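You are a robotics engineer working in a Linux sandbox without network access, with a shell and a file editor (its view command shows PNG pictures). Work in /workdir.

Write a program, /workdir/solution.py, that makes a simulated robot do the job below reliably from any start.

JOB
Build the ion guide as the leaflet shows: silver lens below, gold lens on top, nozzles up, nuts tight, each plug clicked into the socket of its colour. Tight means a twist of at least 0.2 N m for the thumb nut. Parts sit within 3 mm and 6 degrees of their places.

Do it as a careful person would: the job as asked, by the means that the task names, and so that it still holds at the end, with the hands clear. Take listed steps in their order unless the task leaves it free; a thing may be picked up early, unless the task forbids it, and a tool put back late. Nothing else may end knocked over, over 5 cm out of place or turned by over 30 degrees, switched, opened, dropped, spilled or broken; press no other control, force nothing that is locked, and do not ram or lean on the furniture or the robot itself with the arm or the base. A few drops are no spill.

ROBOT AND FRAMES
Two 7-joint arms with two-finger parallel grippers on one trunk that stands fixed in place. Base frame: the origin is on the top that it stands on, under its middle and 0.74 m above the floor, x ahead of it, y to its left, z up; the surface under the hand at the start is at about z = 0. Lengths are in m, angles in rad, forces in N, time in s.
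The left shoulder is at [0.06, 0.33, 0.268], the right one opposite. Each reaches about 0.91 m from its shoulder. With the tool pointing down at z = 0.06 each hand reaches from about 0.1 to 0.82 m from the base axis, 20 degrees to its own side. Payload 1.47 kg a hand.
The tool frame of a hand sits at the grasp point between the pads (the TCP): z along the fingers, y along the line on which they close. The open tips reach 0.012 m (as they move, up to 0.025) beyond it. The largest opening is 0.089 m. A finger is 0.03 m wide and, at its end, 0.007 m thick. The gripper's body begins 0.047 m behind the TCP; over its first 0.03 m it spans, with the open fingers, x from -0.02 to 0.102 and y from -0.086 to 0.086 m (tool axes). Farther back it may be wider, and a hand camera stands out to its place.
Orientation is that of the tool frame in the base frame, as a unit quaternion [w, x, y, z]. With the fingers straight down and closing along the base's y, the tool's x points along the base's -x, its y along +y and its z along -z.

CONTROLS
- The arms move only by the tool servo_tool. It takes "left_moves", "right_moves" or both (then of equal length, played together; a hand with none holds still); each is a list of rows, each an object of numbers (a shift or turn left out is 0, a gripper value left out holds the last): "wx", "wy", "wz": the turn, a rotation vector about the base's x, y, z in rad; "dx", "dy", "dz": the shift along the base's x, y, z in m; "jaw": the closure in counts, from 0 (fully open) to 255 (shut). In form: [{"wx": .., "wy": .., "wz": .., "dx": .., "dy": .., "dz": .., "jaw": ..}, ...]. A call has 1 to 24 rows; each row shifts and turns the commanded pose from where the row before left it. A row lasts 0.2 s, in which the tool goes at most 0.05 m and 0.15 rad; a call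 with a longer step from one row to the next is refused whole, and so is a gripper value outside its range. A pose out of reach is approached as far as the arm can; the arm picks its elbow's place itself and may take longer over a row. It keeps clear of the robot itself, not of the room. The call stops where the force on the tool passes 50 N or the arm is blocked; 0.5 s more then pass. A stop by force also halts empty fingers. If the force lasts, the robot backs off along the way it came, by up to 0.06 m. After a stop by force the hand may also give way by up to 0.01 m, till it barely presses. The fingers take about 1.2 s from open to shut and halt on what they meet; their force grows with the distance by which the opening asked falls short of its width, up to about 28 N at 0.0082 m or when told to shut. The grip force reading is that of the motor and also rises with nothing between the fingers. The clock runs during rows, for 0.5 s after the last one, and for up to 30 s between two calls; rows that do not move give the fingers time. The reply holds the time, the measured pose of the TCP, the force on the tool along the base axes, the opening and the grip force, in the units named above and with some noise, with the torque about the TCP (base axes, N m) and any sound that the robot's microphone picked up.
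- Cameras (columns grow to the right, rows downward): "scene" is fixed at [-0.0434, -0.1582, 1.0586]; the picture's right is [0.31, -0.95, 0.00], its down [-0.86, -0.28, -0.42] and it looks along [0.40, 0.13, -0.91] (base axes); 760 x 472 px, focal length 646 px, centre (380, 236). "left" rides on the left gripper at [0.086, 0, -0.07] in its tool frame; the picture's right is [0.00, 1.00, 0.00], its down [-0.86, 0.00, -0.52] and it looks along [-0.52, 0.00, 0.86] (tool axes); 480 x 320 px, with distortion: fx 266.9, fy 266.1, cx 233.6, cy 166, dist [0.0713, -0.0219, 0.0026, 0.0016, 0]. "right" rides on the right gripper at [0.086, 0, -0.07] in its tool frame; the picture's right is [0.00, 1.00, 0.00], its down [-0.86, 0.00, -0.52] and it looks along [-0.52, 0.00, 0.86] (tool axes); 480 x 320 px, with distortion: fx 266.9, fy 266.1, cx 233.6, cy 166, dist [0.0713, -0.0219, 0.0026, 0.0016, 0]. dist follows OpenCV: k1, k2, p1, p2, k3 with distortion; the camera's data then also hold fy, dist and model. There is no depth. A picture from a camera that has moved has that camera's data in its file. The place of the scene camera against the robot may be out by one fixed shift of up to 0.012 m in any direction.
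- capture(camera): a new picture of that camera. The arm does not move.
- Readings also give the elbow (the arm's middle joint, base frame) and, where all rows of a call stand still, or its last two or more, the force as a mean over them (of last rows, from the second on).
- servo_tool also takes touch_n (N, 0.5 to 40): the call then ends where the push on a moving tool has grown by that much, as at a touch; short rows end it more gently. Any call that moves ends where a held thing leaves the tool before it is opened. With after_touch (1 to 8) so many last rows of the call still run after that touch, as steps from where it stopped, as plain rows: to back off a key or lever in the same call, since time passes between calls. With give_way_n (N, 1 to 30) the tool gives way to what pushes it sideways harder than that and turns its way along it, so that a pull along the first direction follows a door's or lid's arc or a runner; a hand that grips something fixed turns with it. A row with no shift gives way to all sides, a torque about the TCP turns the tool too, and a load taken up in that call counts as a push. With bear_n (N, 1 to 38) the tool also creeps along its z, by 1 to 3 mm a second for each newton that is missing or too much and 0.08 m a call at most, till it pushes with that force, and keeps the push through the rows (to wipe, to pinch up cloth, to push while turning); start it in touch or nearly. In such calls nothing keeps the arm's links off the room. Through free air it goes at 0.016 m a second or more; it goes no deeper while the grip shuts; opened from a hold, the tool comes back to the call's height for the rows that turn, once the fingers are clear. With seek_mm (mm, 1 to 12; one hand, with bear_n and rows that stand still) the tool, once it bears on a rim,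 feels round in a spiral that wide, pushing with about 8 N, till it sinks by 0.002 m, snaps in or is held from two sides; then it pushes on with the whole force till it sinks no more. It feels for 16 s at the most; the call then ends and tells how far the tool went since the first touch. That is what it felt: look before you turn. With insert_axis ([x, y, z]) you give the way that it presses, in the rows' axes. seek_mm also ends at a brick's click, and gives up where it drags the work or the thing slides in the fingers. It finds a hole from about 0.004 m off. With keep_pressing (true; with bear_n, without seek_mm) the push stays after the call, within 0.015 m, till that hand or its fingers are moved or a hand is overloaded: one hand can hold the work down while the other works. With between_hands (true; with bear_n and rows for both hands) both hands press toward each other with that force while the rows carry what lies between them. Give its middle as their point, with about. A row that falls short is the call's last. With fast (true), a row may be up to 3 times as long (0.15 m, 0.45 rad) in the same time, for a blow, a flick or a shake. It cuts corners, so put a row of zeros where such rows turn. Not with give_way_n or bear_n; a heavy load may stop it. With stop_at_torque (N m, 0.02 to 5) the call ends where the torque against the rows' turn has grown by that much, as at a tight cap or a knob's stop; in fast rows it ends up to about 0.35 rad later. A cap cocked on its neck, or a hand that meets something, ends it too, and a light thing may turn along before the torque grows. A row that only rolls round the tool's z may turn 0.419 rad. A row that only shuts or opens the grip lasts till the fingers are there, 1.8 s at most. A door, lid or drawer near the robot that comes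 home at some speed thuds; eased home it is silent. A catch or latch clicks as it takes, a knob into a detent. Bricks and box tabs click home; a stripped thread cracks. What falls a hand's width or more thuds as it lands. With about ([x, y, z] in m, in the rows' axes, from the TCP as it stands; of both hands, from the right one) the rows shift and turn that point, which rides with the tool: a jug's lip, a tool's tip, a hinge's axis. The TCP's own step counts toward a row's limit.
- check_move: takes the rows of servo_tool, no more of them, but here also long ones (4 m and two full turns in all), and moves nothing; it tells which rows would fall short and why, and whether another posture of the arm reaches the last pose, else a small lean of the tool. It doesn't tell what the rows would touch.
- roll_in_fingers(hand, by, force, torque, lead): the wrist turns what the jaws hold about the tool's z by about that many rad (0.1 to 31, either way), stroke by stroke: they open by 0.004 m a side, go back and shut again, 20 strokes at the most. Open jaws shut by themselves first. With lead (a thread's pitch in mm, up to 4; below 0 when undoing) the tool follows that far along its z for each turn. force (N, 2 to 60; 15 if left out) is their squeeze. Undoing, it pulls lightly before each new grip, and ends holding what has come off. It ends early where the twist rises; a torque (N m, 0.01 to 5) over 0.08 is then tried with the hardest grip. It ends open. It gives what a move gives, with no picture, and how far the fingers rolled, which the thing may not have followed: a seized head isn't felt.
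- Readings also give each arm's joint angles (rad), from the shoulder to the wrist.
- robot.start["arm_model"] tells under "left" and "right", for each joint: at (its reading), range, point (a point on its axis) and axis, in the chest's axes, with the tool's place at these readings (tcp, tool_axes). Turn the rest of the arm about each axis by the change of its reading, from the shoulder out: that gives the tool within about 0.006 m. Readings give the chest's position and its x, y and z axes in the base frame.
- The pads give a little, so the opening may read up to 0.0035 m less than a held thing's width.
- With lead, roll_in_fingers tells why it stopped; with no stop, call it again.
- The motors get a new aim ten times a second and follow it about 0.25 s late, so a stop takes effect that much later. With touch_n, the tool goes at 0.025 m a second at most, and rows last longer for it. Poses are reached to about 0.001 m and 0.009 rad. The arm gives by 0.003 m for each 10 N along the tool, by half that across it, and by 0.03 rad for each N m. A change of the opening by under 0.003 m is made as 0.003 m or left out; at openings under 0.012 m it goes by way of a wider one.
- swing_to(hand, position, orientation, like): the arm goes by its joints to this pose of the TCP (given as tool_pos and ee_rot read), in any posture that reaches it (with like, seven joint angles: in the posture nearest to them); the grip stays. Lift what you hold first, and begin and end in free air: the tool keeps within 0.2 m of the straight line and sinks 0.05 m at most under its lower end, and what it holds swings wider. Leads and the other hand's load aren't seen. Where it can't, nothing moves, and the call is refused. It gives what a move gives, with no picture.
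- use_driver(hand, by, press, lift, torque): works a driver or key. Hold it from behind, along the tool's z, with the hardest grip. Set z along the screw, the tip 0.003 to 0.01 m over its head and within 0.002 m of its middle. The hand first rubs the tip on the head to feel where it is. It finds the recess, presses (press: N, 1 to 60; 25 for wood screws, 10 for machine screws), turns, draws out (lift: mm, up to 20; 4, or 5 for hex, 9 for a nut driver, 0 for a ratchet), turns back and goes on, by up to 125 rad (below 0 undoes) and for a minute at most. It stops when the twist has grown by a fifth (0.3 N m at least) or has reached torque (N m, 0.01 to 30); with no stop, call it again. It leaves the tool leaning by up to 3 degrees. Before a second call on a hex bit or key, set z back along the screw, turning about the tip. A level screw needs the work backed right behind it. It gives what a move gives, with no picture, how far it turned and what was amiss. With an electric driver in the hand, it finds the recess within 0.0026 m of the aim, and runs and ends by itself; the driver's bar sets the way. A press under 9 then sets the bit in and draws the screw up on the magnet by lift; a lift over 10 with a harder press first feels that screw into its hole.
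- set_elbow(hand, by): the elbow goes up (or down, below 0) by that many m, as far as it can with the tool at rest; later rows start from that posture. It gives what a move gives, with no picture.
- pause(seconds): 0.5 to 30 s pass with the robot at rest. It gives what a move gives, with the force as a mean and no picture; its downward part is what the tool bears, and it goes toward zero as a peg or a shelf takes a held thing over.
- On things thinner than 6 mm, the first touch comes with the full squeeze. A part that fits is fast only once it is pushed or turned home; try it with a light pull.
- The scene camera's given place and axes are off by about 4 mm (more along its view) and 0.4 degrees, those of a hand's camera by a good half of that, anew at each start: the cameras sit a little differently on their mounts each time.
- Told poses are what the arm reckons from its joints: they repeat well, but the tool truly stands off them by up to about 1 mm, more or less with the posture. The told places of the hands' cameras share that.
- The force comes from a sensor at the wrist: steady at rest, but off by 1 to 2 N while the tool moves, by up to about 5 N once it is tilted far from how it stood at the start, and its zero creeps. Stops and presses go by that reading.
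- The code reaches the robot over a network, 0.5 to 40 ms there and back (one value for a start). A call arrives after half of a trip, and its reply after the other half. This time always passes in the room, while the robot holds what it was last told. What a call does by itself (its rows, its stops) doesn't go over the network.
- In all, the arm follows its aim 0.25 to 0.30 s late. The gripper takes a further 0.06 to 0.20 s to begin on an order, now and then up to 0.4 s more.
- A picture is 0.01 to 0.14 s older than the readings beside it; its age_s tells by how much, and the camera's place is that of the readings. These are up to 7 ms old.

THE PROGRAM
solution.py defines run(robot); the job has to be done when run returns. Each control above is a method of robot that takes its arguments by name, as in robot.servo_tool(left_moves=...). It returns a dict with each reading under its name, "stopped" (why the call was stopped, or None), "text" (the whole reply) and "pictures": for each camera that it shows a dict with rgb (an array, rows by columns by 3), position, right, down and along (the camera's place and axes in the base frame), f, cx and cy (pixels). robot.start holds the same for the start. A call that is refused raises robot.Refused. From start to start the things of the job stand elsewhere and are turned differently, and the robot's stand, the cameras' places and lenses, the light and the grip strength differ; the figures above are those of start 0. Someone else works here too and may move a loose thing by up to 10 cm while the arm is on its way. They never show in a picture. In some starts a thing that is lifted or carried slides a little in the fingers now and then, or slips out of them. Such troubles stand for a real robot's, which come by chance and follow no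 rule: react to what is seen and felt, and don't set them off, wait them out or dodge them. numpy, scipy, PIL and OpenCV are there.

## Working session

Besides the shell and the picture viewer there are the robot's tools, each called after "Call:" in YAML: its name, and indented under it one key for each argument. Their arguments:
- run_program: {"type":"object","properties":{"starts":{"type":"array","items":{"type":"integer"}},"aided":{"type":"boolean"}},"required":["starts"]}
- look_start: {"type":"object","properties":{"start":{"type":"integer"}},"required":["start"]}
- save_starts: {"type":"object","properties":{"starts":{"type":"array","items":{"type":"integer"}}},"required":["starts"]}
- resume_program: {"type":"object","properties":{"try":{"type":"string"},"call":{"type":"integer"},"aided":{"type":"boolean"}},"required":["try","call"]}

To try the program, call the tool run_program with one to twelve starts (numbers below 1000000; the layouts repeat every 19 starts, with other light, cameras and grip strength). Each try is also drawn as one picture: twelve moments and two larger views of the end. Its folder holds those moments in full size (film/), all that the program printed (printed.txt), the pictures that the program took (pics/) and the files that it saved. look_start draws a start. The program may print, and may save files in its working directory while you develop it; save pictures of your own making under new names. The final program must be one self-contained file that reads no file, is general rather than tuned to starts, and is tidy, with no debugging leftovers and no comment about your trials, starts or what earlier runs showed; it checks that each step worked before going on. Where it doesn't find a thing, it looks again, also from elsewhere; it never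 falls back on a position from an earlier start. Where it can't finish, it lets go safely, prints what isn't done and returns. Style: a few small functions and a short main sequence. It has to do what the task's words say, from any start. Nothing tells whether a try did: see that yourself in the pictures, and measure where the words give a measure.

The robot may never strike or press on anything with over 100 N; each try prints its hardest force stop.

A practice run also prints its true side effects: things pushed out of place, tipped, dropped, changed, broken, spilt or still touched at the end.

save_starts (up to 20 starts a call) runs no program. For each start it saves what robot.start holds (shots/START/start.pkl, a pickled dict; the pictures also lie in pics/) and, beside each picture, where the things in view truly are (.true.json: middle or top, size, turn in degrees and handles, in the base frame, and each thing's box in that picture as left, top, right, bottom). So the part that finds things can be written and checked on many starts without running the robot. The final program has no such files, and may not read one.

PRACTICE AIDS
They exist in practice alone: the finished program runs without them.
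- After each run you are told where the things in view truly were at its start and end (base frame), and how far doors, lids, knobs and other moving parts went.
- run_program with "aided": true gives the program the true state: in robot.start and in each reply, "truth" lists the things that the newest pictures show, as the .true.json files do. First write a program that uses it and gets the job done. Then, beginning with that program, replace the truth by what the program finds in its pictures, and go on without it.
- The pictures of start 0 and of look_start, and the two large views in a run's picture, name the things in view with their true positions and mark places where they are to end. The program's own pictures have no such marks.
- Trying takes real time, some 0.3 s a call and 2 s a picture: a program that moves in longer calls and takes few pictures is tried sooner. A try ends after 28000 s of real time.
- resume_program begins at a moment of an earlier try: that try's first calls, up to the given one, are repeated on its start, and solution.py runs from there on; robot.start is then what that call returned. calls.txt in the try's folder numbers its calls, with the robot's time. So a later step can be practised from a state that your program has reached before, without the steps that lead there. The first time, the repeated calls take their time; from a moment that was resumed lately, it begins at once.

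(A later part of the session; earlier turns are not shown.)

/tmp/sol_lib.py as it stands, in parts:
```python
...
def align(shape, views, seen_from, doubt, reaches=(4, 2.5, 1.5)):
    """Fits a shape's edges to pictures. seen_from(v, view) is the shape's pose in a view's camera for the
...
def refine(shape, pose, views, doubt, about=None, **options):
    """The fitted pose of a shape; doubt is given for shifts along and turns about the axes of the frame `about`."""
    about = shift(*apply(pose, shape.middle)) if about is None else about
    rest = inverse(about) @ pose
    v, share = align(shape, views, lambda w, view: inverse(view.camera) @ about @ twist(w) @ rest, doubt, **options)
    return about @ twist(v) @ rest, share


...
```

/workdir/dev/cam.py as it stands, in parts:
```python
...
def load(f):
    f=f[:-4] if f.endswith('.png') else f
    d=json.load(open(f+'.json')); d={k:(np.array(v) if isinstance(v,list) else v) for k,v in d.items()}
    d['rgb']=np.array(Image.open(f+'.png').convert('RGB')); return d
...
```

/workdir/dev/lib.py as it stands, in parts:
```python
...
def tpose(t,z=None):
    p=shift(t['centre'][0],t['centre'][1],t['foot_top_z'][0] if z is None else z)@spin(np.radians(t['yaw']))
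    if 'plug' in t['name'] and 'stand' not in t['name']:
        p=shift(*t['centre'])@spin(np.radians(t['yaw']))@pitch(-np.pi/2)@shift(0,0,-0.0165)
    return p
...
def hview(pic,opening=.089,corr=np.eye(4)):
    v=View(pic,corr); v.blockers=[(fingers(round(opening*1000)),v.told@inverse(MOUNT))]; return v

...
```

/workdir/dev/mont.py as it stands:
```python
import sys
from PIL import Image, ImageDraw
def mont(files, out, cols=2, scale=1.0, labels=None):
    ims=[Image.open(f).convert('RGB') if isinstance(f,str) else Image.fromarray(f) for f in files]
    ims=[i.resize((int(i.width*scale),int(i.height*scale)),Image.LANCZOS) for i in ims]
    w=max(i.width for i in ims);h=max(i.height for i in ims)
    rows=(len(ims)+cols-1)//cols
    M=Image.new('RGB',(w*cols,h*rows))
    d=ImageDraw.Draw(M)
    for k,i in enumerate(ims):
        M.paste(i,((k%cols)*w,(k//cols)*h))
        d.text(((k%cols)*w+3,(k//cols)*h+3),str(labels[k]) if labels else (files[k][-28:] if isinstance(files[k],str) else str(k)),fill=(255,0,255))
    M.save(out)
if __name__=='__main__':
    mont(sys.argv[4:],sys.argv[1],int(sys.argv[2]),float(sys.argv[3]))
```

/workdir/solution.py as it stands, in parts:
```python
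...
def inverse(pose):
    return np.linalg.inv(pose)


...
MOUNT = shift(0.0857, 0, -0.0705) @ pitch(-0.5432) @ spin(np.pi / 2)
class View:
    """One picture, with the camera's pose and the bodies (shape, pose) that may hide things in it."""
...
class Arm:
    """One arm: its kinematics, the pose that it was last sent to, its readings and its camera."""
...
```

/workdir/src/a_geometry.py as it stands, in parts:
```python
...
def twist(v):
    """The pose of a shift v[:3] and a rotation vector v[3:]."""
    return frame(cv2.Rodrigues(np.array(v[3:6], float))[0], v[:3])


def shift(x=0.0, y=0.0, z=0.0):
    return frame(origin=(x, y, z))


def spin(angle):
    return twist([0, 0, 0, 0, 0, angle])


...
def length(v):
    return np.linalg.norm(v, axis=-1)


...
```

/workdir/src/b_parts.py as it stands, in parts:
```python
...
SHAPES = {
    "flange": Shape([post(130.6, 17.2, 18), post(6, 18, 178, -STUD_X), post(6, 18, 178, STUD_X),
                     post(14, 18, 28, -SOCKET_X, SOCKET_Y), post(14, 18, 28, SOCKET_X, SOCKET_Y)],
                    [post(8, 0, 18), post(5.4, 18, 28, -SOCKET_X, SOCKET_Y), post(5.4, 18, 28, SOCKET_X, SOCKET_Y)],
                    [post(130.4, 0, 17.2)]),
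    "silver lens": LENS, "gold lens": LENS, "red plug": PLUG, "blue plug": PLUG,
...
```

```bash
cd /workdir; cat src/c_vision.py src/d_arm.py
```

```text
# ---------------------------------------------------------------- pictures

MOUNT = shift(0.0857, 0, -0.0705) @ pitch(-0.5432) @ spin(np.pi / 2)


class View:
    """One picture, with the camera's pose and the bodies (shape, pose) that may hide things in it."""

    def __init__(self, picture, correction=np.eye(4), blockers=()):
        axes = np.c_[picture["right"], picture["down"], picture["along"]]
        self.told = frame(Rotation.from_matrix(axes).as_matrix(), picture["position"])
        self.camera = self.told @ correction
        self.focal = np.array([picture["f"], picture.get("fy", picture["f"])])
        self.centre = np.array([picture["cx"], picture["cy"]])
        self.distortion = np.array(picture.get("dist", np.zeros(5)), float)
        self.rgb = np.asarray(picture["rgb"], np.float32)
        self.size = np.array(self.rgb.shape[1::-1])
        self.smooth = cv2.GaussianBlur(self.rgb, (0, 0), 0.6)
        self.blockers = list(blockers)
        logs = np.log(self.smooth + 4)
        self.tones = np.dstack([logs.mean(-1), logs[..., 0] - logs[..., 1], logs[..., 1] - logs[..., 2]])

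    def balance(self, tint):
        """Makes the tones relative to the table's, whose tint in this camera is given."""
        self.tones -= tint
        bare = length(self.tones[..., 1:]) < 0.03
        if bare.any():
            self.tones[..., 0] -= np.percentile(self.tones[..., 0][bare], 60)

    def painted(self, paint):
        return cv2.inRange(self.tones, *np.array(PAINTS[paint])).astype(np.float32) / 255

    def project(self, points):
        """The pixels of points given in the camera's frame."""
        x, y = np.moveaxis(points[..., :2] / np.maximum(points[..., 2:], 1e-3), -1, 0)
        k1, k2, p1, p2 = self.distortion[:4]
        r = np.minimum(x * x + y * y, 1.5)
        g = 1 + r * (k1 + r * k2)
        bent = [x * g + 2 * p1 * x * y + p2 * (r + 2 * x * x), y * g + p1 * (r + 2 * y * y) + 2 * p2 * x * y]
        return np.stack(bent, -1) * self.focal + self.centre

    def pixels(self, points):
        return self.project(apply(inverse(self.camera), points))

    def sees(self, points, bodies=()):
        pixels = self.pixels(points)
        seen = ((pixels > 4) & (pixels < self.size - 5)).all(-1)
        for shape, pose in [*self.blockers, *bodies]:
            back = inverse(pose)
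            seen[seen] = ~shape.hides(apply(back, self.camera[:3, 3]), apply(back, points[seen]))
        return seen

    def outline(self, shape, pose):
        """The edge points of a shape that are in view, their pixels and the edges' normals in the picture."""
        points, tangents = shape.edges(apply(inverse(pose), self.camera[:3, 3]))
        seen = self.sees(apply(pose, points), [(shape, pose)])
        points, tangents = points[seen], tangents[seen]
        pixels = self.pixels(apply(pose, points))
        run = self.pixels(apply(pose, points + 1e-4 * tangents)) - pixels
        return points, pixels, run[:, ::-1] * [1, -1] / (length(run)[:, None] + 1e-12)

    def match(self, shape, pose, reach):
        """Looks across each edge of a shape, by up to reach pixels, for the edge in the picture."""
        points, pixels, normals = self.outline(shape, pose)
        if not len(points):
            return points, pixels, normals, np.zeros(0)
        steps = np.arange(-reach - 1, reach + 1.1, 0.5)
        lines = pixels[:, None] + steps[:, None] * normals[:, None]
        profile = sample(self.smooth, lines, cv2.INTER_CUBIC)
        slope, steps = length(profile[:, 2:] - profile[:, :-2]), steps[1:-1]
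        before, here, after = slope[:, :-2], slope[:, 1:-1], slope[:, 2:]
        merit = np.where((here >= before) & (here > after), np.sqrt(here) / (1 + (steps[1:-1] / reach) ** 2), 0)
        pick = np.arange(len(points)), merit.argmax(1)
        before, here, after = before[pick], here[pick], after[pick]
        offset = steps[1:-1][pick[1]] + 0.25 * (before - after) / np.minimum(before - 2 * here + after, -1e-6)
        strength = np.where(merit[pick] > 0, np.clip((here - 4) / 12, 0, 1), 0)
        return points, pixels + np.clip(offset, -reach, reach)[:, None] * normals, normals, strength


def sample(image, pixels, mode=cv2.INTER_LINEAR):
    return cv2.remap(image, np.asarray(pixels, np.float32), None, mode, borderMode=cv2.BORDER_REPLICATE)


def align(shape, views, seen_from, doubt, reaches=(4, 2.5, 1.5)):
    """Fits a shape's edges to pictures. seen_from(v, view) is the shape's pose in a view's camera for the
    parameters v, and doubt tells how far each may be from zero. Gives v and the share of edges found."""
    v, doubt = np.zeros(len(doubt)), np.array(doubt)
    for reach in reaches:
        matches = [view.match(shape, view.camera @ seen_from(v, view), reach) for view in views]
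        strength = np.concatenate([m[3] for m in matches])

        def misses(w):
            return np.concatenate([((view.project(apply(seen_from(w, view), points)) - pixels) * normals).sum(1)
                                   for view, (points, pixels, normals, _) in zip(views, matches)])

        slopes = np.stack([misses(v + 1e-5 * e) - misses(v) for e in np.eye(len(v))], 1) / 1e-5
        for _ in range(4):
            miss = misses(v)
            weighted = slopes.T * strength / (1 + (2 * miss / reach) ** 2) ** 2
            v = v - np.linalg.solve(weighted @ slopes + np.diag(doubt ** -2.0), weighted @ miss + v / doubt ** 2)
    return v, (strength * (np.abs(misses(v)) < 0.8)).sum() / max(len(strength), 12)


def refine(shape, pose, views, doubt, about=None, **options):
    """The fitted pose of a shape; doubt is given for shifts along and turns about the axes of the frame `about`."""
    about = shift(*apply(pose, shape.middle)) if about is None else about
    rest = inverse(about) @ pose
    v, share = align(shape, views, lambda w, view: inverse(view.camera) @ about @ twist(w) @ rest, doubt, **options)
    return about @ twist(v) @ rest, share


def table_tint(views):
    """The tones of the bare table in one camera's pictures."""
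    points = grid(np.arange(0.12, 0.43, 0.02), np.arange(-0.5, 0.51, 0.02), 0).reshape(-1, 3)
    return np.median(np.vstack([sample(v.tones, v.pixels(points)[None])[0][v.sees(points)] for v in views]), 0)


def grid(xs, ys, z):
    return np.stack(np.broadcast_arrays(xs[None], ys[:, None], float(z)), -1)


# ---------------------------------------------------------------- finding things from above

TABLE_TOP = np.array([[-0.10, -0.68], [0.68, 0.68]])


def ground_maps(views, region, z, cell, paints, bodies):
    """Maps of a region of the level plane z, averaged over the views: edge directions, then each paint."""
    step = round(0.012 / cell)
    xs, ys = (np.arange(low + (step - 1) / 2 * cell, high, step * cell) for low, high in region.T)
    points = grid(xs, ys, z)
    total = np.zeros((step * len(ys), step * len(xs), 3 + len(paints)), np.float32)
    for view in views:
        seen = view.sees(points.reshape(-1, 3), bodies).reshape(points.shape[:2])
        if not seen.any():
            continue
        x, y, w, h = cv2.boundingRect(cv2.dilate(seen.astype(np.uint8), None))
        size, window = (step * w, step * h), np.s_[y:y + h, x:x + w]
        pixels = np.clip(view.pixels(points[window]), -500, 1500).astype(np.float32)
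        flat = cv2.resize(sample(view.smooth, cv2.resize(pixels, None, fx=2 * step, fy=2 * step)), size)
        gx, gy = (cv2.Sobel(flat, -1, *order, scale=1 / 8) for order in ((1, 0), (0, 1)))
        xx, yy, xy = (cv2.transform(v, np.ones((1, 3))) for v in (gx * gx, gy * gy, gx * gy))
        layers = [np.ones_like(xx), (xx - yy) / (xx + yy + 50), 2 * xy / (xx + yy + 50)]
        layers += [sample(view.painted(paint), cv2.resize(pixels, size)) for paint in paints]
        weight = cv2.resize(seen[window].astype(np.float32), size) ** 2
        total[step * y:step * (y + h), step * x:step * (x + w)] += np.dstack(layers) * weight[..., None]
    return np.moveaxis(total[..., 1:] / np.maximum(total[..., :1], 0.9), -1, 0)


def overlap(spectrum, points, values, cell):
    """For every place on a map, the mean product of the map and a pattern of points put there."""
    pattern = np.zeros(spectrum.shape, np.complex64)
    column, row = np.round(points[:, :2] / cell).astype(int).T
    np.add.at(pattern, (row, column), values / len(points))
    return np.maximum(fft.ifft2(spectrum * fft.fft2(pattern).conj()).real, 0)


def score_map(kind, rest, views, region, bodies):
    """How well a thing's outline and colours fit at each place of a region, at its best turn there."""
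    pose, z, angles = rest
    shape = SHAPES[kind]
    cell = 0.0015 if shape.radius < 0.03 else 0.003
    along, across, *paints = ground_maps(views, region, z, cell, COLOURS[kind], bodies)
    size = [fft.next_fast_len(n + int(shape.radius / cell)) for n in along.shape]
    edges, *paints = (fft.fft2(layer, size) for layer in [along + 1j * across, *paints])
    points, tangents = shape.edges(apply(inverse(pose), [0, 0, 10]))
    points, tangents = apply(pose, points), tangents @ pose[:3, :3].T
    keep = (points[:, 2] > z - 0.001) & (points[:, 2] < z + 0.011) & (np.abs(tangents[:, 2]) < 0.9)
    direction = np.arctan2(tangents[keep, 1], tangents[keep, 0])
    best, best_angle = np.zeros((2, *size), np.float32)
    for angle in angles:
        score = overlap(edges, apply(spin(angle), points[keep]), -np.exp(2j * (direction + angle)), cell)
        for paint, (spots, weight) in zip(paints, COLOURS[kind].values()):
            score *= 1 - weight + weight * overlap(paint, apply(spin(angle) @ pose, spots), 1.0, cell)
        best_angle[score > best] = angle
        np.maximum(best, score, out=best)
    return best[:along.shape[0], :along.shape[1]], best_angle, cell


def candidates(kind, views, region=TABLE_TOP, bodies=(), most=6):
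    """The likeliest poses of a thing in a region, as (score, pose), the best first."""
    found = []
    for rest in RESTS[kind]:
        scores, angles, cell = score_map(kind, rest, views, region, bodies)
        rows, columns = np.indices(scores.shape)
        for _ in range(most):
            row, column = np.unravel_index(scores.argmax(), scores.shape)
            place = region[0] + cell * np.array([column, row])
            found.append((float(scores[row, column]), shift(*place) @ spin(angles[row, column]) @ rest[0]))
            scores[np.hypot(rows - row, columns - column) * cell < 0.8 * SHAPES[kind].radius] = 0
    return sorted(found, key=lambda entry: -entry[0])


# ---------------------------------------------------------------- the arms

DOWN = pitch(np.pi)
WIDE_OPEN = 0.0885
TRAVEL_HEIGHT = 0.27


class Setback(Exception):
    """A step did not work; it may be tried again."""


class Dropped(Setback):
    """The held part has left the fingers."""


def pointing(place, yaw, tilt=0.0):
    """A tool pose: the fingers point down, turned by yaw and then tilted about the line on which they close."""
    return shift(*place) @ spin(yaw) @ pitch(tilt) @ DOWN


class Arm:
    """One arm: its kinematics, the pose that it was last sent to, its readings and its camera."""

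    def __init__(self, robot, side):
        self.robot, self.side, self.sign = robot, side, 1 if side == "left" else -1
        model = robot.start["arm_model"][side]
        chest = frame(np.transpose(robot.start["chest axes"]), robot.start["chest position"])
        self.zero, self.limits = np.array(model["at"]), np.array(model["range"]) + [0.06, -0.06]
        self.pivots, self.axes = apply(chest, model["point"]), np.array(model["axis"]) @ chest[:3, :3].T
        self.tool = chest @ frame(Rotation.from_matrix(np.transpose(model["tool_axes"])).as_matrix(), model["tcp"])
        self.correction, self.tint, self.load = np.eye(4), None, None
        self.note(robot.start)
        self.aim = self.pose

    def note(self, reply):
        w, *xyz = reply[f"{self.side}_ee_rot"]
        self.pose = frame(Rotation.from_quat([*xyz, w]).as_matrix(), reply[f"{self.side}_tool_pos"])
        self.joints = np.array(reply[f"{self.side}_joint angles"])
        self.opening = reply[f"{self.side}_opening"]
        self.force = np.array(reply[f"{self.side}_contact_force"])
        self.torque = np.array(reply[f"{self.side}_ft_torque"])
        self.report, self.stopped = reply.get("text") or "", reply.get("stopped")

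    def forward(self, joints):
        """Tool poses, joint places and joint axes for rows of joint angles."""
        pose, pivots, axes = np.tile(np.eye(4), (len(joints), 1, 1)), [], []
        for pivot, axis, angles in zip(self.pivots, self.axes, (joints - self.zero).T):
            pivots.append(pose[:, :3, :3] @ pivot + pose[:, :3, 3])
            axes.append(pose[:, :3, :3] @ axis)
            step = np.tile(np.eye(4), (len(joints), 1, 1))
            step[:, :3, :3] = Rotation.from_rotvec(np.outer(angles, axis)).as_matrix()
            step[:, :3, 3] = pivot - step[:, :3, :3] @ pivot
            pose = pose @ step
        return pose @ self.tool, np.stack(pivots, 1), np.stack(axes, 1)

    def solve(self, targets, joints, free_roll=False):
        """Joint angles near the given ones for each target pose, and how freely the arm moves there (0: no reach)."""
        for _ in range(40 if free_roll else 15):
            poses, pivots, axes = self.forward(joints)
            turn = Rotation.from_matrix(targets[:, :3, :3] @ poses[:, :3, :3].transpose(0, 2, 1)).as_rotvec()
            error = np.c_[targets[:, :3, 3] - poses[:, :3, 3], 0.3 * turn]
            slopes = np.concatenate([np.cross(axes, poses[:, None, :3, 3] - pivots), 0.3 * axes], 2)
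            square = slopes.transpose(0, 2, 1) @ slopes
            if length(error).max() < 0.0005:
                break
            step = (slopes @ np.linalg.solve(square + 2e-4 * np.eye(6), error[..., None]))[..., 0]
            joints = joints + step * 0.4 / np.maximum(np.abs(step).max(1, keepdims=True), 0.4)
            joints[:, :6] = np.clip(joints[:, :6], *self.limits[:6].T)
        if free_roll:
            joints[:, 6] = wrap(joints[:, 6])
        reached = (length(error) < 0.001) & (np.abs(joints[:, 6]) < self.limits[6, 1] - 0.1)
        return joints, reached * np.sqrt(np.abs(np.linalg.eigvalsh(square)[:, 0]))

    def seeds(self, targets, swivel=0.0):
        """Postures to start from: the arm faces the wrist's place, with its elbow up or swung aside."""
        wrists = targets[:, :3, 3] - 0.25 * targets[:, :3, 2] - self.pivots[0]
        facing = np.sign(self.axes[0, 2]) * np.arctan2(wrists[:, 1], wrists[:, 0])
        return np.array([[angle + swivel, 0.6 * abs(swivel) - 0.2, -swivel, 1.9, 0, 1.2, 0] for angle in facing])

    def links(self, joints):
        """Points along the middle of the arm from the shoulder to the wrist, for rows of joint angles."""
        pivots = self.forward(joints)[1][:, [1, 3, 4, 6]]
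        share = np.linspace(0.2, 1, 5)[:, None, None, None]
        return (pivots[:, :-1] + share * np.diff(pivots, axis=1)).reshape(-1, 3)

    def command(self, control, **arguments):
        self.note(getattr(self.robot, control)(**arguments))
        if self.stopped:
            self.aim = self.pose
        if self.load and "left the tool" in self.report:
            raise Dropped(f"the {self.load.kind} slipped out of the fingers")

    def rows(self, start, target, stride):
        offset, turn = target[:3, 3] - start[:3, 3], turn_between(start, target)
        rolling = length(offset) < 1e-6 and length(np.cross(turn, start[:3, 2])) < 1e-4
        count = int(max(length(offset) / stride, length(turn) / (0.41 if rolling else 0.14))) + 1
        return [dict(zip(("dx", "dy", "dz", "wx", "wy", "wz"), (np.r_[offset, turn] / count).tolist()))] * count

    def move(self, *targets, stride=0.045, **options):
        """Takes the tool along straight lines through the poses; tells whether it went all the way."""
        start = self.aim
        rows = [row for a, b in zip([start, *targets], targets) for row in self.rows(a, b, stride)]
        self.aim = targets[-1]
        for first in range(0, len(rows), 24):
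            self.command("servo_tool", **{f"{self.side}_moves": rows[first:first + 24]}, **options)
            if self.stopped:
                return False
        return length(self.pose[:3, 3] - self.aim[:3, 3]) < 0.004 and length(turn_between(self.pose, self.aim)) < 0.04

    def swing(self, target, joints):
        x, y, z, w = Rotation.from_matrix(target[:3, :3]).as_quat().tolist()
        try:
            self.command("swing_to", hand=self.side, position=target[:3, 3].tolist(), orientation=[w, x, y, z],
                         like=joints.tolist())
        except self.robot.Refused:
            return False
        if not self.stopped:
            self.aim = target
        return not self.stopped

    def set_jaws(self, opening):
        closure = int(np.clip(round((WIDE_OPEN - opening) / 0.000346), 0, 255))
        self.command("servo_tool", **{f"{self.side}_moves": [{"jaw": closure}]})

    def look(self):
        picture = self.robot.capture(camera=self.side)["pictures"][self.side]
        view = View(picture, self.correction, [(ROBOT_FEET, np.eye(4))])
        view.tool = view.told @ inverse(MOUNT)
        view.blockers.append((fingers(round(1000 * self.opening)), view.tool))
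        if self.tint is not None:
            view.balance(self.tint)
        return view
```

```bash
cd /workdir; cat dev/lib.py dev/build.py dev/evalsurvey.py; ls dev
```

```text
import sys,glob,json,pickle
sys.path.insert(0,'/workdir/dev')
from build import build
exec(compile(build(out='/tmp/sol_lib.py'),'/tmp/sol_lib.py','exec'))
from cam import load
from mont import mont
np.set_printoptions(precision=4,suppress=True,linewidth=170)
def draw(view,bodies,scale=3,crop=None,col=(255,0,255),self_only=False):
    im=cv2.resize(view.rgb.astype(np.uint8),None,fx=scale,fy=scale,interpolation=cv2.INTER_CUBIC)
    allp=[]
    for sh,po in bodies:
        _,px,_=view.outline(sh,po); allp.append(px)
        for u in px: cv2.circle(im,tuple(np.round((u+.5)*scale-.5).astype(int)),1 if scale>2 else 0,col,-1)
    if crop:
        px=np.vstack(allp); c=((px.min(0)+px.max(0))/2*scale).astype(int) if len(px) else np.array([240,160])*scale
        im=cv2.getRectSubPix(im,crop,tuple(map(float,c)))
    return im
def tpose(t,z=None):
    p=shift(t['centre'][0],t['centre'][1],t['foot_top_z'][0] if z is None else z)@spin(np.radians(t['yaw']))
    if 'plug' in t['name'] and 'stand' not in t['name']:
        p=shift(*t['centre'])@spin(np.radians(t['yaw']))@pitch(-np.pi/2)@shift(0,0,-0.0165)
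    return p
NAMES={'guide flange':'flange','entrance lens':'silver lens','exit lens':'gold lens','rod yoke':'yoke','lens spacer':'spacer','pole rod':'rod','thumb nut':'nut','red shorting plug':'red plug','blue shorting plug':'blue plug','plug stand':'stand','rod stand':'rack','ion guide leaflet':'leaflet','lens rest':'tray'}
def survey(i):
    return pickle.load(open(glob.glob('/workdir/runs/01[12]_start%d/survey.pkl'%(19+i))[0],'rb'))
FLAT=[.005,.005,.002,.01,.01,.1]

def hview(pic,opening=.089,corr=np.eye(4)):
    v=View(pic,corr); v.blockers=[(fingers(round(opening*1000)),v.told@inverse(MOUNT))]; return v

def sviews(i):
    pics,truth=survey(i); V=[]
    for h in('left','right'):
        W=[hview(p[3]) for p in pics if p[0]==h]
        for v in W: v.blockers.append((ROBOT_FEET,np.eye(4))); v.hand=h
        t=table_tint(W)
        for v in W: v.balance(t)
        V+=W
    return V,truth
import glob,sys
def build(extra=(),out='/workdir/solution.py'):
    s=''.join(open(f).read() for f in sorted(glob.glob('/workdir/src/*.py')))
    for e in extra: s+='\n\n'+open(e).read()
    open(out,'w').write(s); return s
if __name__=='__main__': print(len(build(sys.argv[1:]).splitlines()),'lines')
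exec(open('/workdir/dev/lib.py').read())
cv2.setNumThreads(1)
N={'leaflet':1,'flange':1,'gold lens':1,'yoke':2,'silver lens':1,'tray':1,'rack':1,'stand':1,'nut':2,'spacer':4,'red plug':1,'blue plug':1}
for i in map(int,sys.argv[1:]):
    V,truth=sviews(i); t0=time.time(); out=[]; bodies=[]
    for kind,n in N.items():
        reg=np.array([[.36,-.6],[.64,.6]]) if kind=='leaflet' else TABLE_TOP
        C=candidates(kind,V,reg,[b for k,b in bodies if not(kind=='tray' and 'lens' in k)])
        T=[np.array(t['centre'][:2])-([.0965,0] if kind=='leaflet' else 0) for t in truth if NAMES[t['name']]==kind]
        def err(p): return min([length(apply(p,SHAPES[kind].middle*(kind!='leaflet'))[:2]-t) for t in T],default=-.001)*1000
        out.append('%s %s|%d'%(kind[:3],','.join('%d%s'%(100*s,'(!%d)'%err(p) if err(p)>7 else '') for s,p in C[:n]),100*C[n][0]))
        bodies+=[(kind,(SHAPES[kind],p)) for s,p in C[:n]]
    print(i,'%.0fs'%(time.time()-t0),' '.join(out),flush=True)
base0.py
build.py
cam.py
evalsurvey.py
kin.py
lib.py
m1.png
m2.png
m3.png
mont.py
t1.py
t2.py
```

View /workdir/start0/pics/000_scene.png

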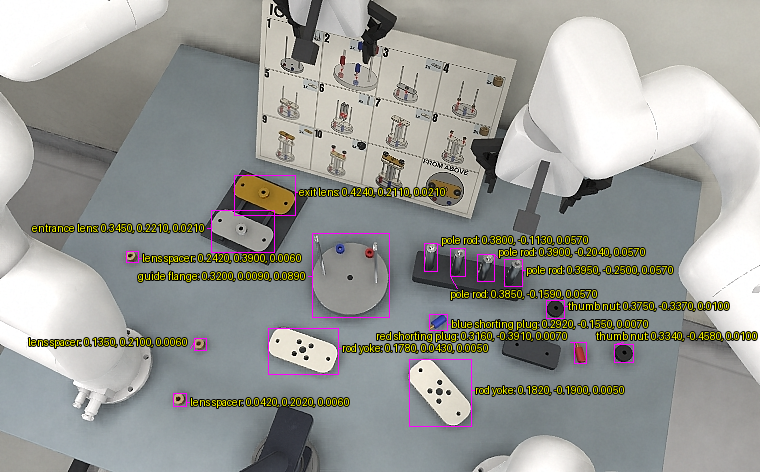

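```bash
cd /workdir; ls runs/009_start7 runs/009_start7/* | head -60; cat runs/009_start7/calls.txt | head -30; cat solution.py | tail -60
```

```text
runs/009_start7/calls.txt
runs/009_start7/film.png
runs/009_start7/printed.txt
runs/009_start7/solution.py

runs/009_start7:
calls.txt
film
film.png
pics
printed.txt
solution.py

runs/009_start7/film:
00_0s.png
01_19s.png
02_42s.png
03_68s.png
04_87s.png
05_104s.png
06_132s.png
07_156s.png
08_184s.png
09_218s.png
10_285s.png
11_394s.png

runs/009_start7/pics:
000_left.json
000_left.png
000_right.json
000_right.png
000_scene.json
000_scene.png
006_left.json
006_left.png
011_left.json
011_left.png
014_left.json
014_left.png
017_left.json
017_left.png
056_left.json
056_left.png
065_left.json
065_left.png
070_left.json
070_left.png
075_left.json
075_left.png
078_left.json
078_left.png
080_left.json
080_left.png
120_left.json
120_left.png
127_left.json
127_left.png
133_right.json
133_right.png
1 3.6 s servo_tool
2 8.8 s swing_to
3 10.0 s servo_tool
4 11.6 s servo_tool
5 11.6 s capture
6 12.3 s servo_tool
7 14.2 s servo_tool
8 16.1 s servo_tool
9 16.1 s capture
10 17.8 s swing_to
11 18.5 s servo_tool
12 18.5 s capture
13 19.3 s servo_tool
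14 19.3 s capture
15 20.1 s servo_tool
16 21.4 s servo_tool
17 22.2 s servo_tool
18 22.9 s servo_tool
19 24.6 s servo_tool
20 25.4 s servo_tool
21 26.1 s servo_tool
22 27.8 s servo_tool
23 28.6 s servo_tool
24 29.4 s servo_tool
25 30.7 s servo_tool
26 31.5 s servo_tool
27 32.2 s servo_tool
28 33.6 s servo_tool
29 34.3 s servo_tool
30 35.1 s servo_tool

    def swing(self, target, joints):
        x, y, z, w = Rotation.from_matrix(target[:3, :3]).as_quat().tolist()
        try:
            self.command("swing_to", hand=self.side, position=target[:3, 3].tolist(), orientation=[w, x, y, z],
                         like=joints.tolist())
        except self.robot.Refused:
            return False
        if not self.stopped:
            self.aim = target
        return not self.stopped

    def set_jaws(self, opening):
        closure = int(np.clip(round((WIDE_OPEN - opening) / 0.000346), 0, 255))
        self.command("servo_tool", **{f"{self.side}_moves": [{"jaw": closure}]})

    def look(self):
        picture = self.robot.capture(camera=self.side)["pictures"][self.side]
        view = View(picture, self.correction, [(ROBOT_FEET, np.eye(4))])
        view.tool = view.told @ inverse(MOUNT)
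        view.blockers.append((fingers(round(1000 * self.opening)), view.tool))
        if self.tint is not None:
            view.balance(self.tint)
        return view


def run(robot):
    import pickle
    arms=[Arm(robot,s) for s in('right','left')]; log={}; truth={}
    def note(r):
        for t in r.get('truth',[]): truth[(t['name'],tuple(t['centre']))]=t
    note(robot.start)
    def go(a,P):
        q,ok=a.solve(P[None],a.seeds(P[None]),True)
        r=a.swing(P,q[0])
        if not r or not ok[0]: print('swing failed',ok,r)
    def at(a,az,r,tilt,turn=0):
        z=np.radians(az); go(a,pointing([.06+r*np.cos(z),a.sign*(.33+r*np.sin(z)),.33],a.sign*(z+turn)+np.pi,tilt))
    def cap(a,tag,wait=True):
        if wait: a.move(a.aim)
        r=robot.capture(camera=a.side); note(r); log.setdefault((a.side,tag),[]).append((a.pose,a.opening,r['pictures'][a.side]))
    for a in arms:
        a.move(shift(z=.34-a.aim[2,3])@a.aim); at(a,45,.3,0)
    note(robot.capture(camera='scene'))
    for a in arms:
        for v in ((90,0.24,0.05),(38,0.38,0.3),(-5,0.43,0.45),(-38,0.47,0.45),(-35,0.28,0.1),(-68,0.22,0.0),(-55,0.27,0.2,1.0),(20,0.27,0.05)):
            at(a,*v); cap(a,'survey')
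        f=[t for t in truth.values() if t['name']=='guide flange'][0]; c=np.array([*f['centre'][:2],.23])
        az=np.arctan2(c[1]-a.sign*.33,c[0]-.06)+np.pi
        go(a,pointing(c+[0,0,.04],az-2.36))
        a.move(pointing(c,az-2.36)); cap(a,'cal',False)
        for k in (-.79,.79,2.36):
            a.move(pointing(c,az+k)); cap(a,'cal',False)
        for d,k,t in (((0,.06,.0),1.57,0),((0,-.06,0),0,0),((0,0,-.02),0,-.4),((0,0,.02),0,.4)):
            P=pointing(c,az+k)@shift(d[0],d[1],0); P=shift(z=d[2])@P@pitch(t)@shift(x=.12*t)
            a.move(P); cap(a,'cal',False)
        a.move(pointing(c+[0,0,.05],az))
        for w in (.05,.017,0): a.set_jaws(w); cap(a,'fingers',False)
        a.set_jaws(1); at(a,45,.3,0)
    pickle.dump((log,list(truth.values())),open('cal.pkl','wb'))
```

```bash
cd /workdir; ls shots | head -30; cat > /tmp/t.py <<'E'
exec(open('/workdir/dev/lib.py').read())
class R: pass
for i in range(0,19,2):
    s=pickle.load(open(f'shots/{i}/start.pkl','rb')); r=R(); r.start=s
    for side in('left','right'):
        a=Arm(r,side); v=View(s['pictures'][side]); M=inverse(a.pose)@v.told
        d=inverse(MOUNT)@M
        print(i,side,M[:3,3]*1000,Rotation.from_matrix(d[:3,:3]).as_rotvec(), s[side+'_ee_rot'],s[side+'_tool_pos'], s['chest position'])
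print(s['pictures']['left']['right'],s['pictures']['left']['position'])
E
python /tmp/t.py; sed -n 1,80p runs/009_start7/solution.py | head -5; grep -n "def \|seek\|roll" runs/009_start7/solution.py | head -40
```

```text
0
1
10
11
12
13
14
15
16
17
18
2
3
4
5
6
7
8
9
0 left [ 85.4403   0.3293 -69.6293] [-0.001  -0.0002 -0.0004] [-0.001, 0.001, 1.0, 0.0] [0.5267, 0.0865, 0.352] [0.0, -0.0001, 0.2679]
0 right [ 85.8581  -0.5719 -70.5719] [ 0.0008 -0.0003 -0.0001] [0.001, 0.001, 1.0, 0.0] [0.4057, -0.2229, 0.3124] [0.0, -0.0001, 0.2679]
2 left [ 86.04     0.4801 -69.9267] [-0.0012 -0.0014  0.0001] [-0.001, 0.0, 1.0, 0.002] [0.4063, 0.2218, 0.3085] [-0.0001, -0.0002, 0.2679]
2 right [ 84.8  -0.5 -70.9] [-0.0012 -0.0011 -0.0007] [0.0, 0.0, 1.0, 0.0] [0.4361, -0.1543, 0.2778] [-0.0001, -0.0002, 0.2679]
4 left [ 85.7   0.2 -70.1] [-0.0017 -0.0006  0.0023] [0.0, 0.0, 1.0, 0.0] [0.4603, -0.0477, 0.2444] [0.0, -0.0001, 0.268]
4 right [ 85.5974  -0.7554 -70.8991] [-0.0013  0.0001  0.002 ] [0.0, 0.003, 1.0, -0.001] [0.4041, -0.4973, 0.2611] [0.0, -0.0001, 0.268]
6 left [ 85.1998   0.1704 -69.8   ] [ 0.0001 -0.0004  0.0003] [0.0, -0.001, 1.0, 0.0] [0.5015, 0.3518, 0.2792] [-0.0001, 0.0002, 0.2679]
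6 right [ 86.1  -0.5 -70.8] [ 0.      0.0004 -0.0001] [0.0, 0.0, 1.0, 0.0] [0.3828, -0.0814, 0.2954] [-0.0001, 0.0002, 0.2679]
8 left [ 86.1   0.1 -69.9] [-0.0001  0.0009 -0.0009] [0.0, 0.0, 1.0, 0.0] [0.4299, 0.1715, 0.2675] [-0.0, 0.0, 0.2681]
8 right [ 85.4417  -0.1293 -70.5293] [-0.0013  0.0009  0.0002] [-0.001, -0.001, 1.0, 0.0] [0.4425, -0.1346, 0.2649] [-0.0, 0.0, 0.2681]
10 left [ 85.5    -0.071 -69.6  ] [-0.0013 -0.0002  0.    ] [0.0, 0.001, 1.0, 0.0] [0.4584, 0.0607, 0.2618] [-0.0001, -0.0, 0.2679]
10 right [ 86.   -0.4 -71. ] [-0.0016 -0.0003  0.0018] [0.0, 0.0, 1.0, 0.0] [0.3649, -0.2852, 0.3294] [-0.0001, -0.0, 0.2679]
12 left [ 85.4     -0.0314 -69.7   ] [-0.0014  0.0006 -0.0015] [0.0, 0.001, 1.0, 0.001] [0.4609, 0.0379, 0.2244] [-0.0, 0.0001, 0.2679]
12 right [ 85.6  -0.5 -70.8] [-0.0013 -0.     -0.0011] [0.0, 0.0, 1.0, 0.0] [0.4553, -0.4509, 0.2727] [-0.0, 0.0001, 0.2679]
14 left [ 85.9605  -0.0279 -69.9721] [ 0.0007  0.0004 -0.0003] [0.001, -0.001, 1.0, 0.0] [0.4023, 0.4995, 0.3191] [0.0001, 0.0, 0.2678]
14 right [ 85.2   0.1 -70.9] [ 0.0001 -0.0005 -0.0012] [0.0, 0.0, 1.0, 0.0] [0.3902, 0.0367, 0.3511] [0.0001, 0.0, 0.2678]
16 left [ 85.6  -0.3 -70.2] [ 0.0003 -0.0007  0.001 ] [0.0, 0.0, 1.0, 0.0] [0.4628, -0.003, 0.3137] [0.0, 0.0, 0.2681]
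16 right [ 86.2      0.3856 -71.399 ] [-0.0004 -0.0013  0.0009] [0.0, 0.0, 1.0, 0.002] [0.3828, -0.4534, 0.3206] [0.0, 0.0, 0.2681]
18 left [ 85.8011   0.3884 -70.0011] [ 0.0005 -0.0002  0.0017] [0.0, 0.001, 1.0, -0.001] [0.5008, -0.0057, 0.2951] [-0.0, -0.0, 0.2682]
18 right [ 85.4  -0.8 -70.9] [ 0.0004 -0.0002  0.0002] [0.0, 0.0, 1.0, 0.0] [0.0685, -0.7303, 0.3264] [-0.0, -0.0, 0.2682]
[ 0.0036  1.     -0.0013] [ 0.415  -0.005   0.3651]
import numpy as np, time, pickle
from scipy.spatial.transform import Rotation as Rot
DOWN=np.array([[-1.,0,0],[0,1,0],[0,0,-1]])
def q2R(q): return Rot.from_quat([q[1],q[2],q[3],q[0]]).as_matrix()
def R2q(R):
4:def q2R(q): return Rot.from_quat([q[1],q[2],q[3],q[0]]).as_matrix()
5:def R2q(R):
7:def rz(a): return Rot.from_rotvec([0,0,a]).as_matrix()
8:def ry(a): return Rot.from_rotvec([0,a,0]).as_matrix()
9:def rx(a): return Rot.from_rotvec([a,0,0]).as_matrix()
11:    def __init__(s,robot):
13:    def upd(s,rep):
15:    def pose(s,h): return np.array(s.st[h+'_tool_pos']),q2R(s.st[h+'_ee_rot'])
16:    def move(s,h,p,R=None,jaw=None,step=0.045,**kw):
29:    def cap(s,c):
32:def look_pose(target,R,dist):
35:    def __init__(s,start,h):
41:    def fk(s,q):
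48:    def ik(s,p,R,q,it=60):
60:def swing(b,h,p,R,like=None):
72:def T(yaw,tilt=0): return rz(yaw)@ry(tilt)@DOWN
73:def jaw(w): return float(np.clip((0.0885-w)/0.000346,0,255))
74:def tip(w): return 0.012+np.sqrt(.055**2-((w-.018)/2)**2)-.042
75:def brief(r,h,tag=''):
78:def run(robot):
81:    def sv(rows,**kw): return b.upd(robot.servo_tool(**{h+'_moves':rows},**kw))
82:    def truth(n=''):
84:    def pick(xy,yaw,w,zt,zs=0.27):
88:    def probe(xy,R,z,offs,depth=0.005):
94:    def thread(xy,yaw,z,depth,w,offs,zs=0.27):
102:            r=sv([{}]*2,bear_n=6,seek_mm=3); brief(r,h,'seek')
119:        r=b.upd(robot.roll_in_fingers(hand=h,by=12,force=15,torque=0.3,lead=1.0)); brief(r,h,'roll'); truth('nut')
```

```bash
cd /workdir; cat > /tmp/t.py <<'E'
exec(open('/workdir/dev/lib.py').read())
for st in (31,24):
    log,truth=pickle.load(open(f'runs/014_start{st}/cal.pkl','rb'))
    for (side,tag),L in log.items():
        if tag=='cal': continue
        print(st,side,tag)
        for pose,op,pic in L:
            v=View(pic); M=inverse(pose)@v.told; d=inverse(MOUNT)@M
            print('   ',np.round(M[:3,3]*1000,2),np.round(1000*Rotation.from_matrix(d[:3,:3]).as_rotvec(),1),np.round(pose[:3,3],3),pic.get('age_s'))
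E
python /tmp/t.py
```

```text
31 right survey
    [ 85.02  -0.09 -70.85] [-0.2 -1.8 -1.9] [ 0.06 -0.57  0.33] 0.02
    [ 85.53  -0.82 -71.29] [ 3.   0.7 -1.1] [ 0.36  -0.564  0.33 ] 0.017
    [ 85.85  -0.77 -70.91] [ 1.4  0.6 -1.3] [ 0.488 -0.292  0.33 ] 0.018
    [ 86.79  -0.75 -70.46] [-0.7  1.   0.5] [ 0.43  -0.041  0.33 ] 0.046
    [ 86.29  -0.53 -70.99] [-0.6  0.9 -0.3] [ 0.29  -0.169  0.33 ] 0.034
    [ 86.59  -0.26 -70.95] [-1.3  1.6  0.5] [ 0.142 -0.126  0.33 ] 0.042
    [ 85.92  -0.55 -71.  ] [1.6 0.1 1.3] [ 0.215 -0.109  0.33 ] 0.032
    [ 85.01  -0.87 -70.88] [1.3 0.5 0. ] [ 0.314 -0.423  0.33 ] 0.024
31 right fingers
    [ 86.29  -0.27 -70.92] [0.3 0.2 0.6] [ 0.305 -0.088  0.28 ] 0.035
    [ 86.29  -0.27 -70.92] [0.3 0.2 0.7] [ 0.305 -0.088  0.28 ] 0.033
    [ 86.29  -0.27 -70.92] [0.3 0.2 0.7] [ 0.305 -0.088  0.28 ] 0.031
31 left survey
    [ 85.28  -0.24 -70.17] [ 0.8  0.5 -0.6] [0.06 0.57 0.33] 0.052
    [ 85.17  -0.11 -70.  ] [0.1 3.2 0.4] [0.359 0.564 0.33 ] 0.049
    [ 85.18   0.08 -69.9 ] [ 0.6  0.4 -0.5] [0.488 0.292 0.33 ] 0.049
    [ 85.23   0.39 -69.78] [ 0.9  0.9 -0.8] [0.43 0.04 0.33] 0.024
    [ 85.53   0.4  -70.01] [ 2.1  0.6 -0.9] [0.289 0.17  0.33 ] 0.036
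    [ 85.86   0.46 -69.9 ] [-0.1 -1.  -0.7] [0.142 0.126 0.33 ] 0.044
    [ 85.38   0.57 -69.84] [1.4 0.5 1. ] [0.215 0.109 0.33 ] 0.043
    [ 84.94   0.31 -69.7 ] [-0.5  1.7  0.1] [0.314 0.423 0.331] 0.046
31 left fingers
    [ 85.67   0.38 -69.99] [ 1.2 -1.1 -0. ] [ 0.306 -0.089  0.28 ] 0.035
    [ 85.67   0.38 -69.99] [ 1.1 -1.1 -0. ] [ 0.306 -0.089  0.28 ] 0.033
    [ 85.72   0.29 -69.99] [ 1.1 -1.1 -0. ] [ 0.306 -0.089  0.28 ] 0.032
24 right survey
    [ 86.02   0.11 -70.7 ] [-0.4  1.8  0.1] [ 0.059 -0.57   0.33 ] 0.131
    [ 85.56   0.77 -70.82] [ 0.3 -1.7 -0.3] [ 0.36  -0.564  0.33 ] 0.134
    [ 85.33   0.47 -71.16] [-0.5  0.6  2.2] [ 0.489 -0.292  0.33 ] 0.117
    [ 85.47   0.25 -70.78] [-1.7 -0.8  0.4] [ 0.431 -0.041  0.33 ] 0.119
    [ 85.07  -0.22 -70.81] [-0.7  0.1  0.3] [ 0.29 -0.17  0.33] 0.137
    [ 85.05  -0.68 -70.85] [-1.4  1.2  0.4] [ 0.142 -0.126  0.33 ] 0.13
    [ 85.23   0.4  -71.  ] [0.1 0.6 0.6] [ 0.215 -0.109  0.33 ] 0.13
    [ 85.34   0.69 -70.7 ] [-0.4 -0.9  0.2] [ 0.314 -0.422  0.33 ] 0.112
24 right fingers
    [ 85.     0.31 -70.73] [-0.1 -1.   0.3] [ 0.34  -0.126  0.281] 0.137
    [ 85.     0.31 -70.73] [-0.1 -1.1  0.4] [ 0.34  -0.126  0.281] 0.122
    [ 85.     0.31 -70.73] [-0.1 -1.1  0.3] [ 0.34  -0.126  0.281] 0.13
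24 left survey
    [ 85.56   0.36 -70.08] [-0.7  0.  -0.2] [0.06 0.57 0.33] 0.114
    [ 85.78  -0.1  -70.14] [-1.5 -0.4  1.1] [0.36  0.564 0.33 ] 0.117
    [ 85.88  -0.14 -69.78] [-0.9  1.3  0.3] [0.489 0.292 0.33 ] 0.123
    [ 85.9   -0.04 -69.9 ] [-2.2  0.3 -0.3] [0.43  0.041 0.33 ] 0.141
    [ 85.87  -0.12 -69.93] [-0.9 -0.4  1. ] [0.29 0.17 0.33] 0.111
    [ 85.76  -0.27 -70.1 ] [ 1.1 -0.8  1.5] [0.143 0.127 0.33 ] 0.129
    [ 85.93   0.06 -69.69] [-0.8  0.5 -0.4] [0.215 0.109 0.33 ] 0.12
    [ 86.27   0.45 -70.25] [ 0.3 -1.1  0.1] [0.314 0.423 0.33 ] 0.135
24 left fingers
    [ 85.89  -0.51 -69.92] [-2.1  0.2 -0.6] [ 0.34  -0.125  0.281] 0.124
    [ 85.89  -0.51 -69.82] [-2.1  0.1 -0.6] [ 0.34  -0.125  0.281] 0.109
    [ 85.89  -0.51 -69.92] [-2.2  0.1 -0.6] [ 0.34  -0.125  0.28 ] 0.118
```

```bash
cd /workdir; cat > /tmp/t.py <<'E'
exec(open('/workdir/dev/lib.py').read())
for st in (31,24,36,30):
    log,truth=pickle.load(open(f'runs/014_start{st}/cal.pkl','rb'))
    f=tpose([t for t in truth if t['name']=='guide flange'][0],0)
    for side in('left','right'):
        for mode in('cam','tool'):
            V=[]
            for pose,op,pic in log[side,'cal']:
                v=hview(pic,op)
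                if mode=='tool': v.told=v.camera=pose@MOUNT
                V.append(v)
            base=f
            def seen(w,view): return inverse(view.told@twist(w[:6]))@shift(*w[6:9])@f@spin(w[9])
            w,share=align(SHAPES['flange'],V,seen,[.0025,.0025,.005,.004,.004,.004,.005,.005,.0002,.05],reaches=(10,6,4,2.5,1.5,1.5))
            F=shift(*w[6:9])@f@spin(w[9]); E=[]
            for v in V:
                v.camera=v.told@twist(w[:6]); p,s=refine(SHAPES['flange'],F,[v],[.002,.002,.0001,.0001,.0001,.02]); E.append((p-F)[:2,3])
            print(st,side,mode,'share %.2f'%share,np.round(w*1000,1),'err',np.round(length(np.array(E))*1000,2))
E
python /tmp/t.py
```

```text
31 left cam share 0.83 [-1.3  1.2 -7.8 -5.5  5.2 -1.1 -0.2 -0.1 -0.1 -5.4] err [0.59 0.11 0.22 0.34 0.24 0.14 0.45 0.17]
31 left tool share 0.81 [-1.5  1.1 -7.4 -5.5  7.  -2.4 -0.1  0.1  0.1 -6.1] err [0.9  0.21 0.23 0.15 0.14 0.5  0.33 0.07]
31 right cam share 0.79 [ 0.9  2.4 -3.5 -1.   4.6  0.  -0.8  1.   0.2 -6.4] err [0.23 0.19 0.07 0.08 0.07 0.09 1.09 0.27]
31 right tool share 0.78 [ 1.1  2.6 -4.  -1.6  5.1 -2.8 -1.2  0.4  0.2 -3.3] err [0.18 0.12 0.16 0.2  0.18 0.34 1.18 0.4 ]
24 left cam share 0.65 [ -0.1  -2.8  -4.1  -6.3   0.2   4.2   0.3   0.4   0.4 -11.5] err [0.67 0.15 0.81 0.5  1.46 0.46 1.16 0.73]
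24 left tool share 0.68 [  0.2  -2.2  -3.6  -4.   -1.9   4.9  -0.1   0.4   0.4 -12.8] err [0.58 0.16 0.94 0.51 0.85 0.5  0.99 0.64]
24 right cam share 0.77 [ -0.1  -1.1  -4.7   0.7   5.   -1.2  -0.4  -0.1   0.1 -10.1] err [0.25 0.77 0.23 0.51 0.18 0.26 1.69 0.29]
24 right tool share 0.79 [-0.3 -0.7 -5.   0.9  5.7 -2.5  0.2  0.2  0.1 -7.9] err [0.04 0.41 0.43 0.14 0.05 0.39 0.77 0.34]
36 left cam share 0.76 [ 1.   1.3 -0.4 -0.3 -0.9  1.  -0.2 -0.2  0.   1.1] err [0.44 0.12 0.32 0.55 0.48 0.25 0.34 0.28]
36 left tool share 0.76 [ 1.   1.4  0.1  0.5 -1.1  1.9  0.  -0.3 -0.  -0.3] err [0.66 0.13 0.19 0.67 0.46 0.19 0.14 0.36]
36 right cam share 0.79 [ 2.7  1.3 -0.4  1.1  1.   1.1  0.1 -0.5  0.5  2. ] err [0.33 0.15 0.24 0.24 0.69 0.09 0.58 0.79]
36 right tool share 0.82 [ 3.   1.4 -0.7  0.8  0.2  1.1 -0.2 -0.3  0.4  1.3] err [0.19 0.11 0.01 0.21 0.16 0.15 0.06 0.74]
30 left cam share 0.73 [ 1.1 -0.3 -4.2 -0.3  4.4  2.3  0.8  0.7  0.1  2.8] err [0.29 0.36 0.44 0.15 0.13 0.39 1.69 1.87]
30 left tool share 0.75 [ 1.2 -0.4 -3.8 -0.4  3.1  3.4  0.3  0.5  0.2  1.3] err [0.46 0.41 0.1  0.31 0.26 0.34 1.65 1.4 ]
30 right cam share 0.78 [-1.3 -0.3  1.6  1.5  1.5 -3.5  0.4 -1.1  0.4  5.8] err [0.04 0.23 0.43 0.08 0.42 0.26 0.46 0.5 ]
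30 right tool share 0.77 [-1.4 -0.4  1.7  0.3  1.7 -4.   0.3 -0.2  0.3  4.8] err [0.11 0.32 0.27 0.1  0.26 0.46 0.39 0.17]
```

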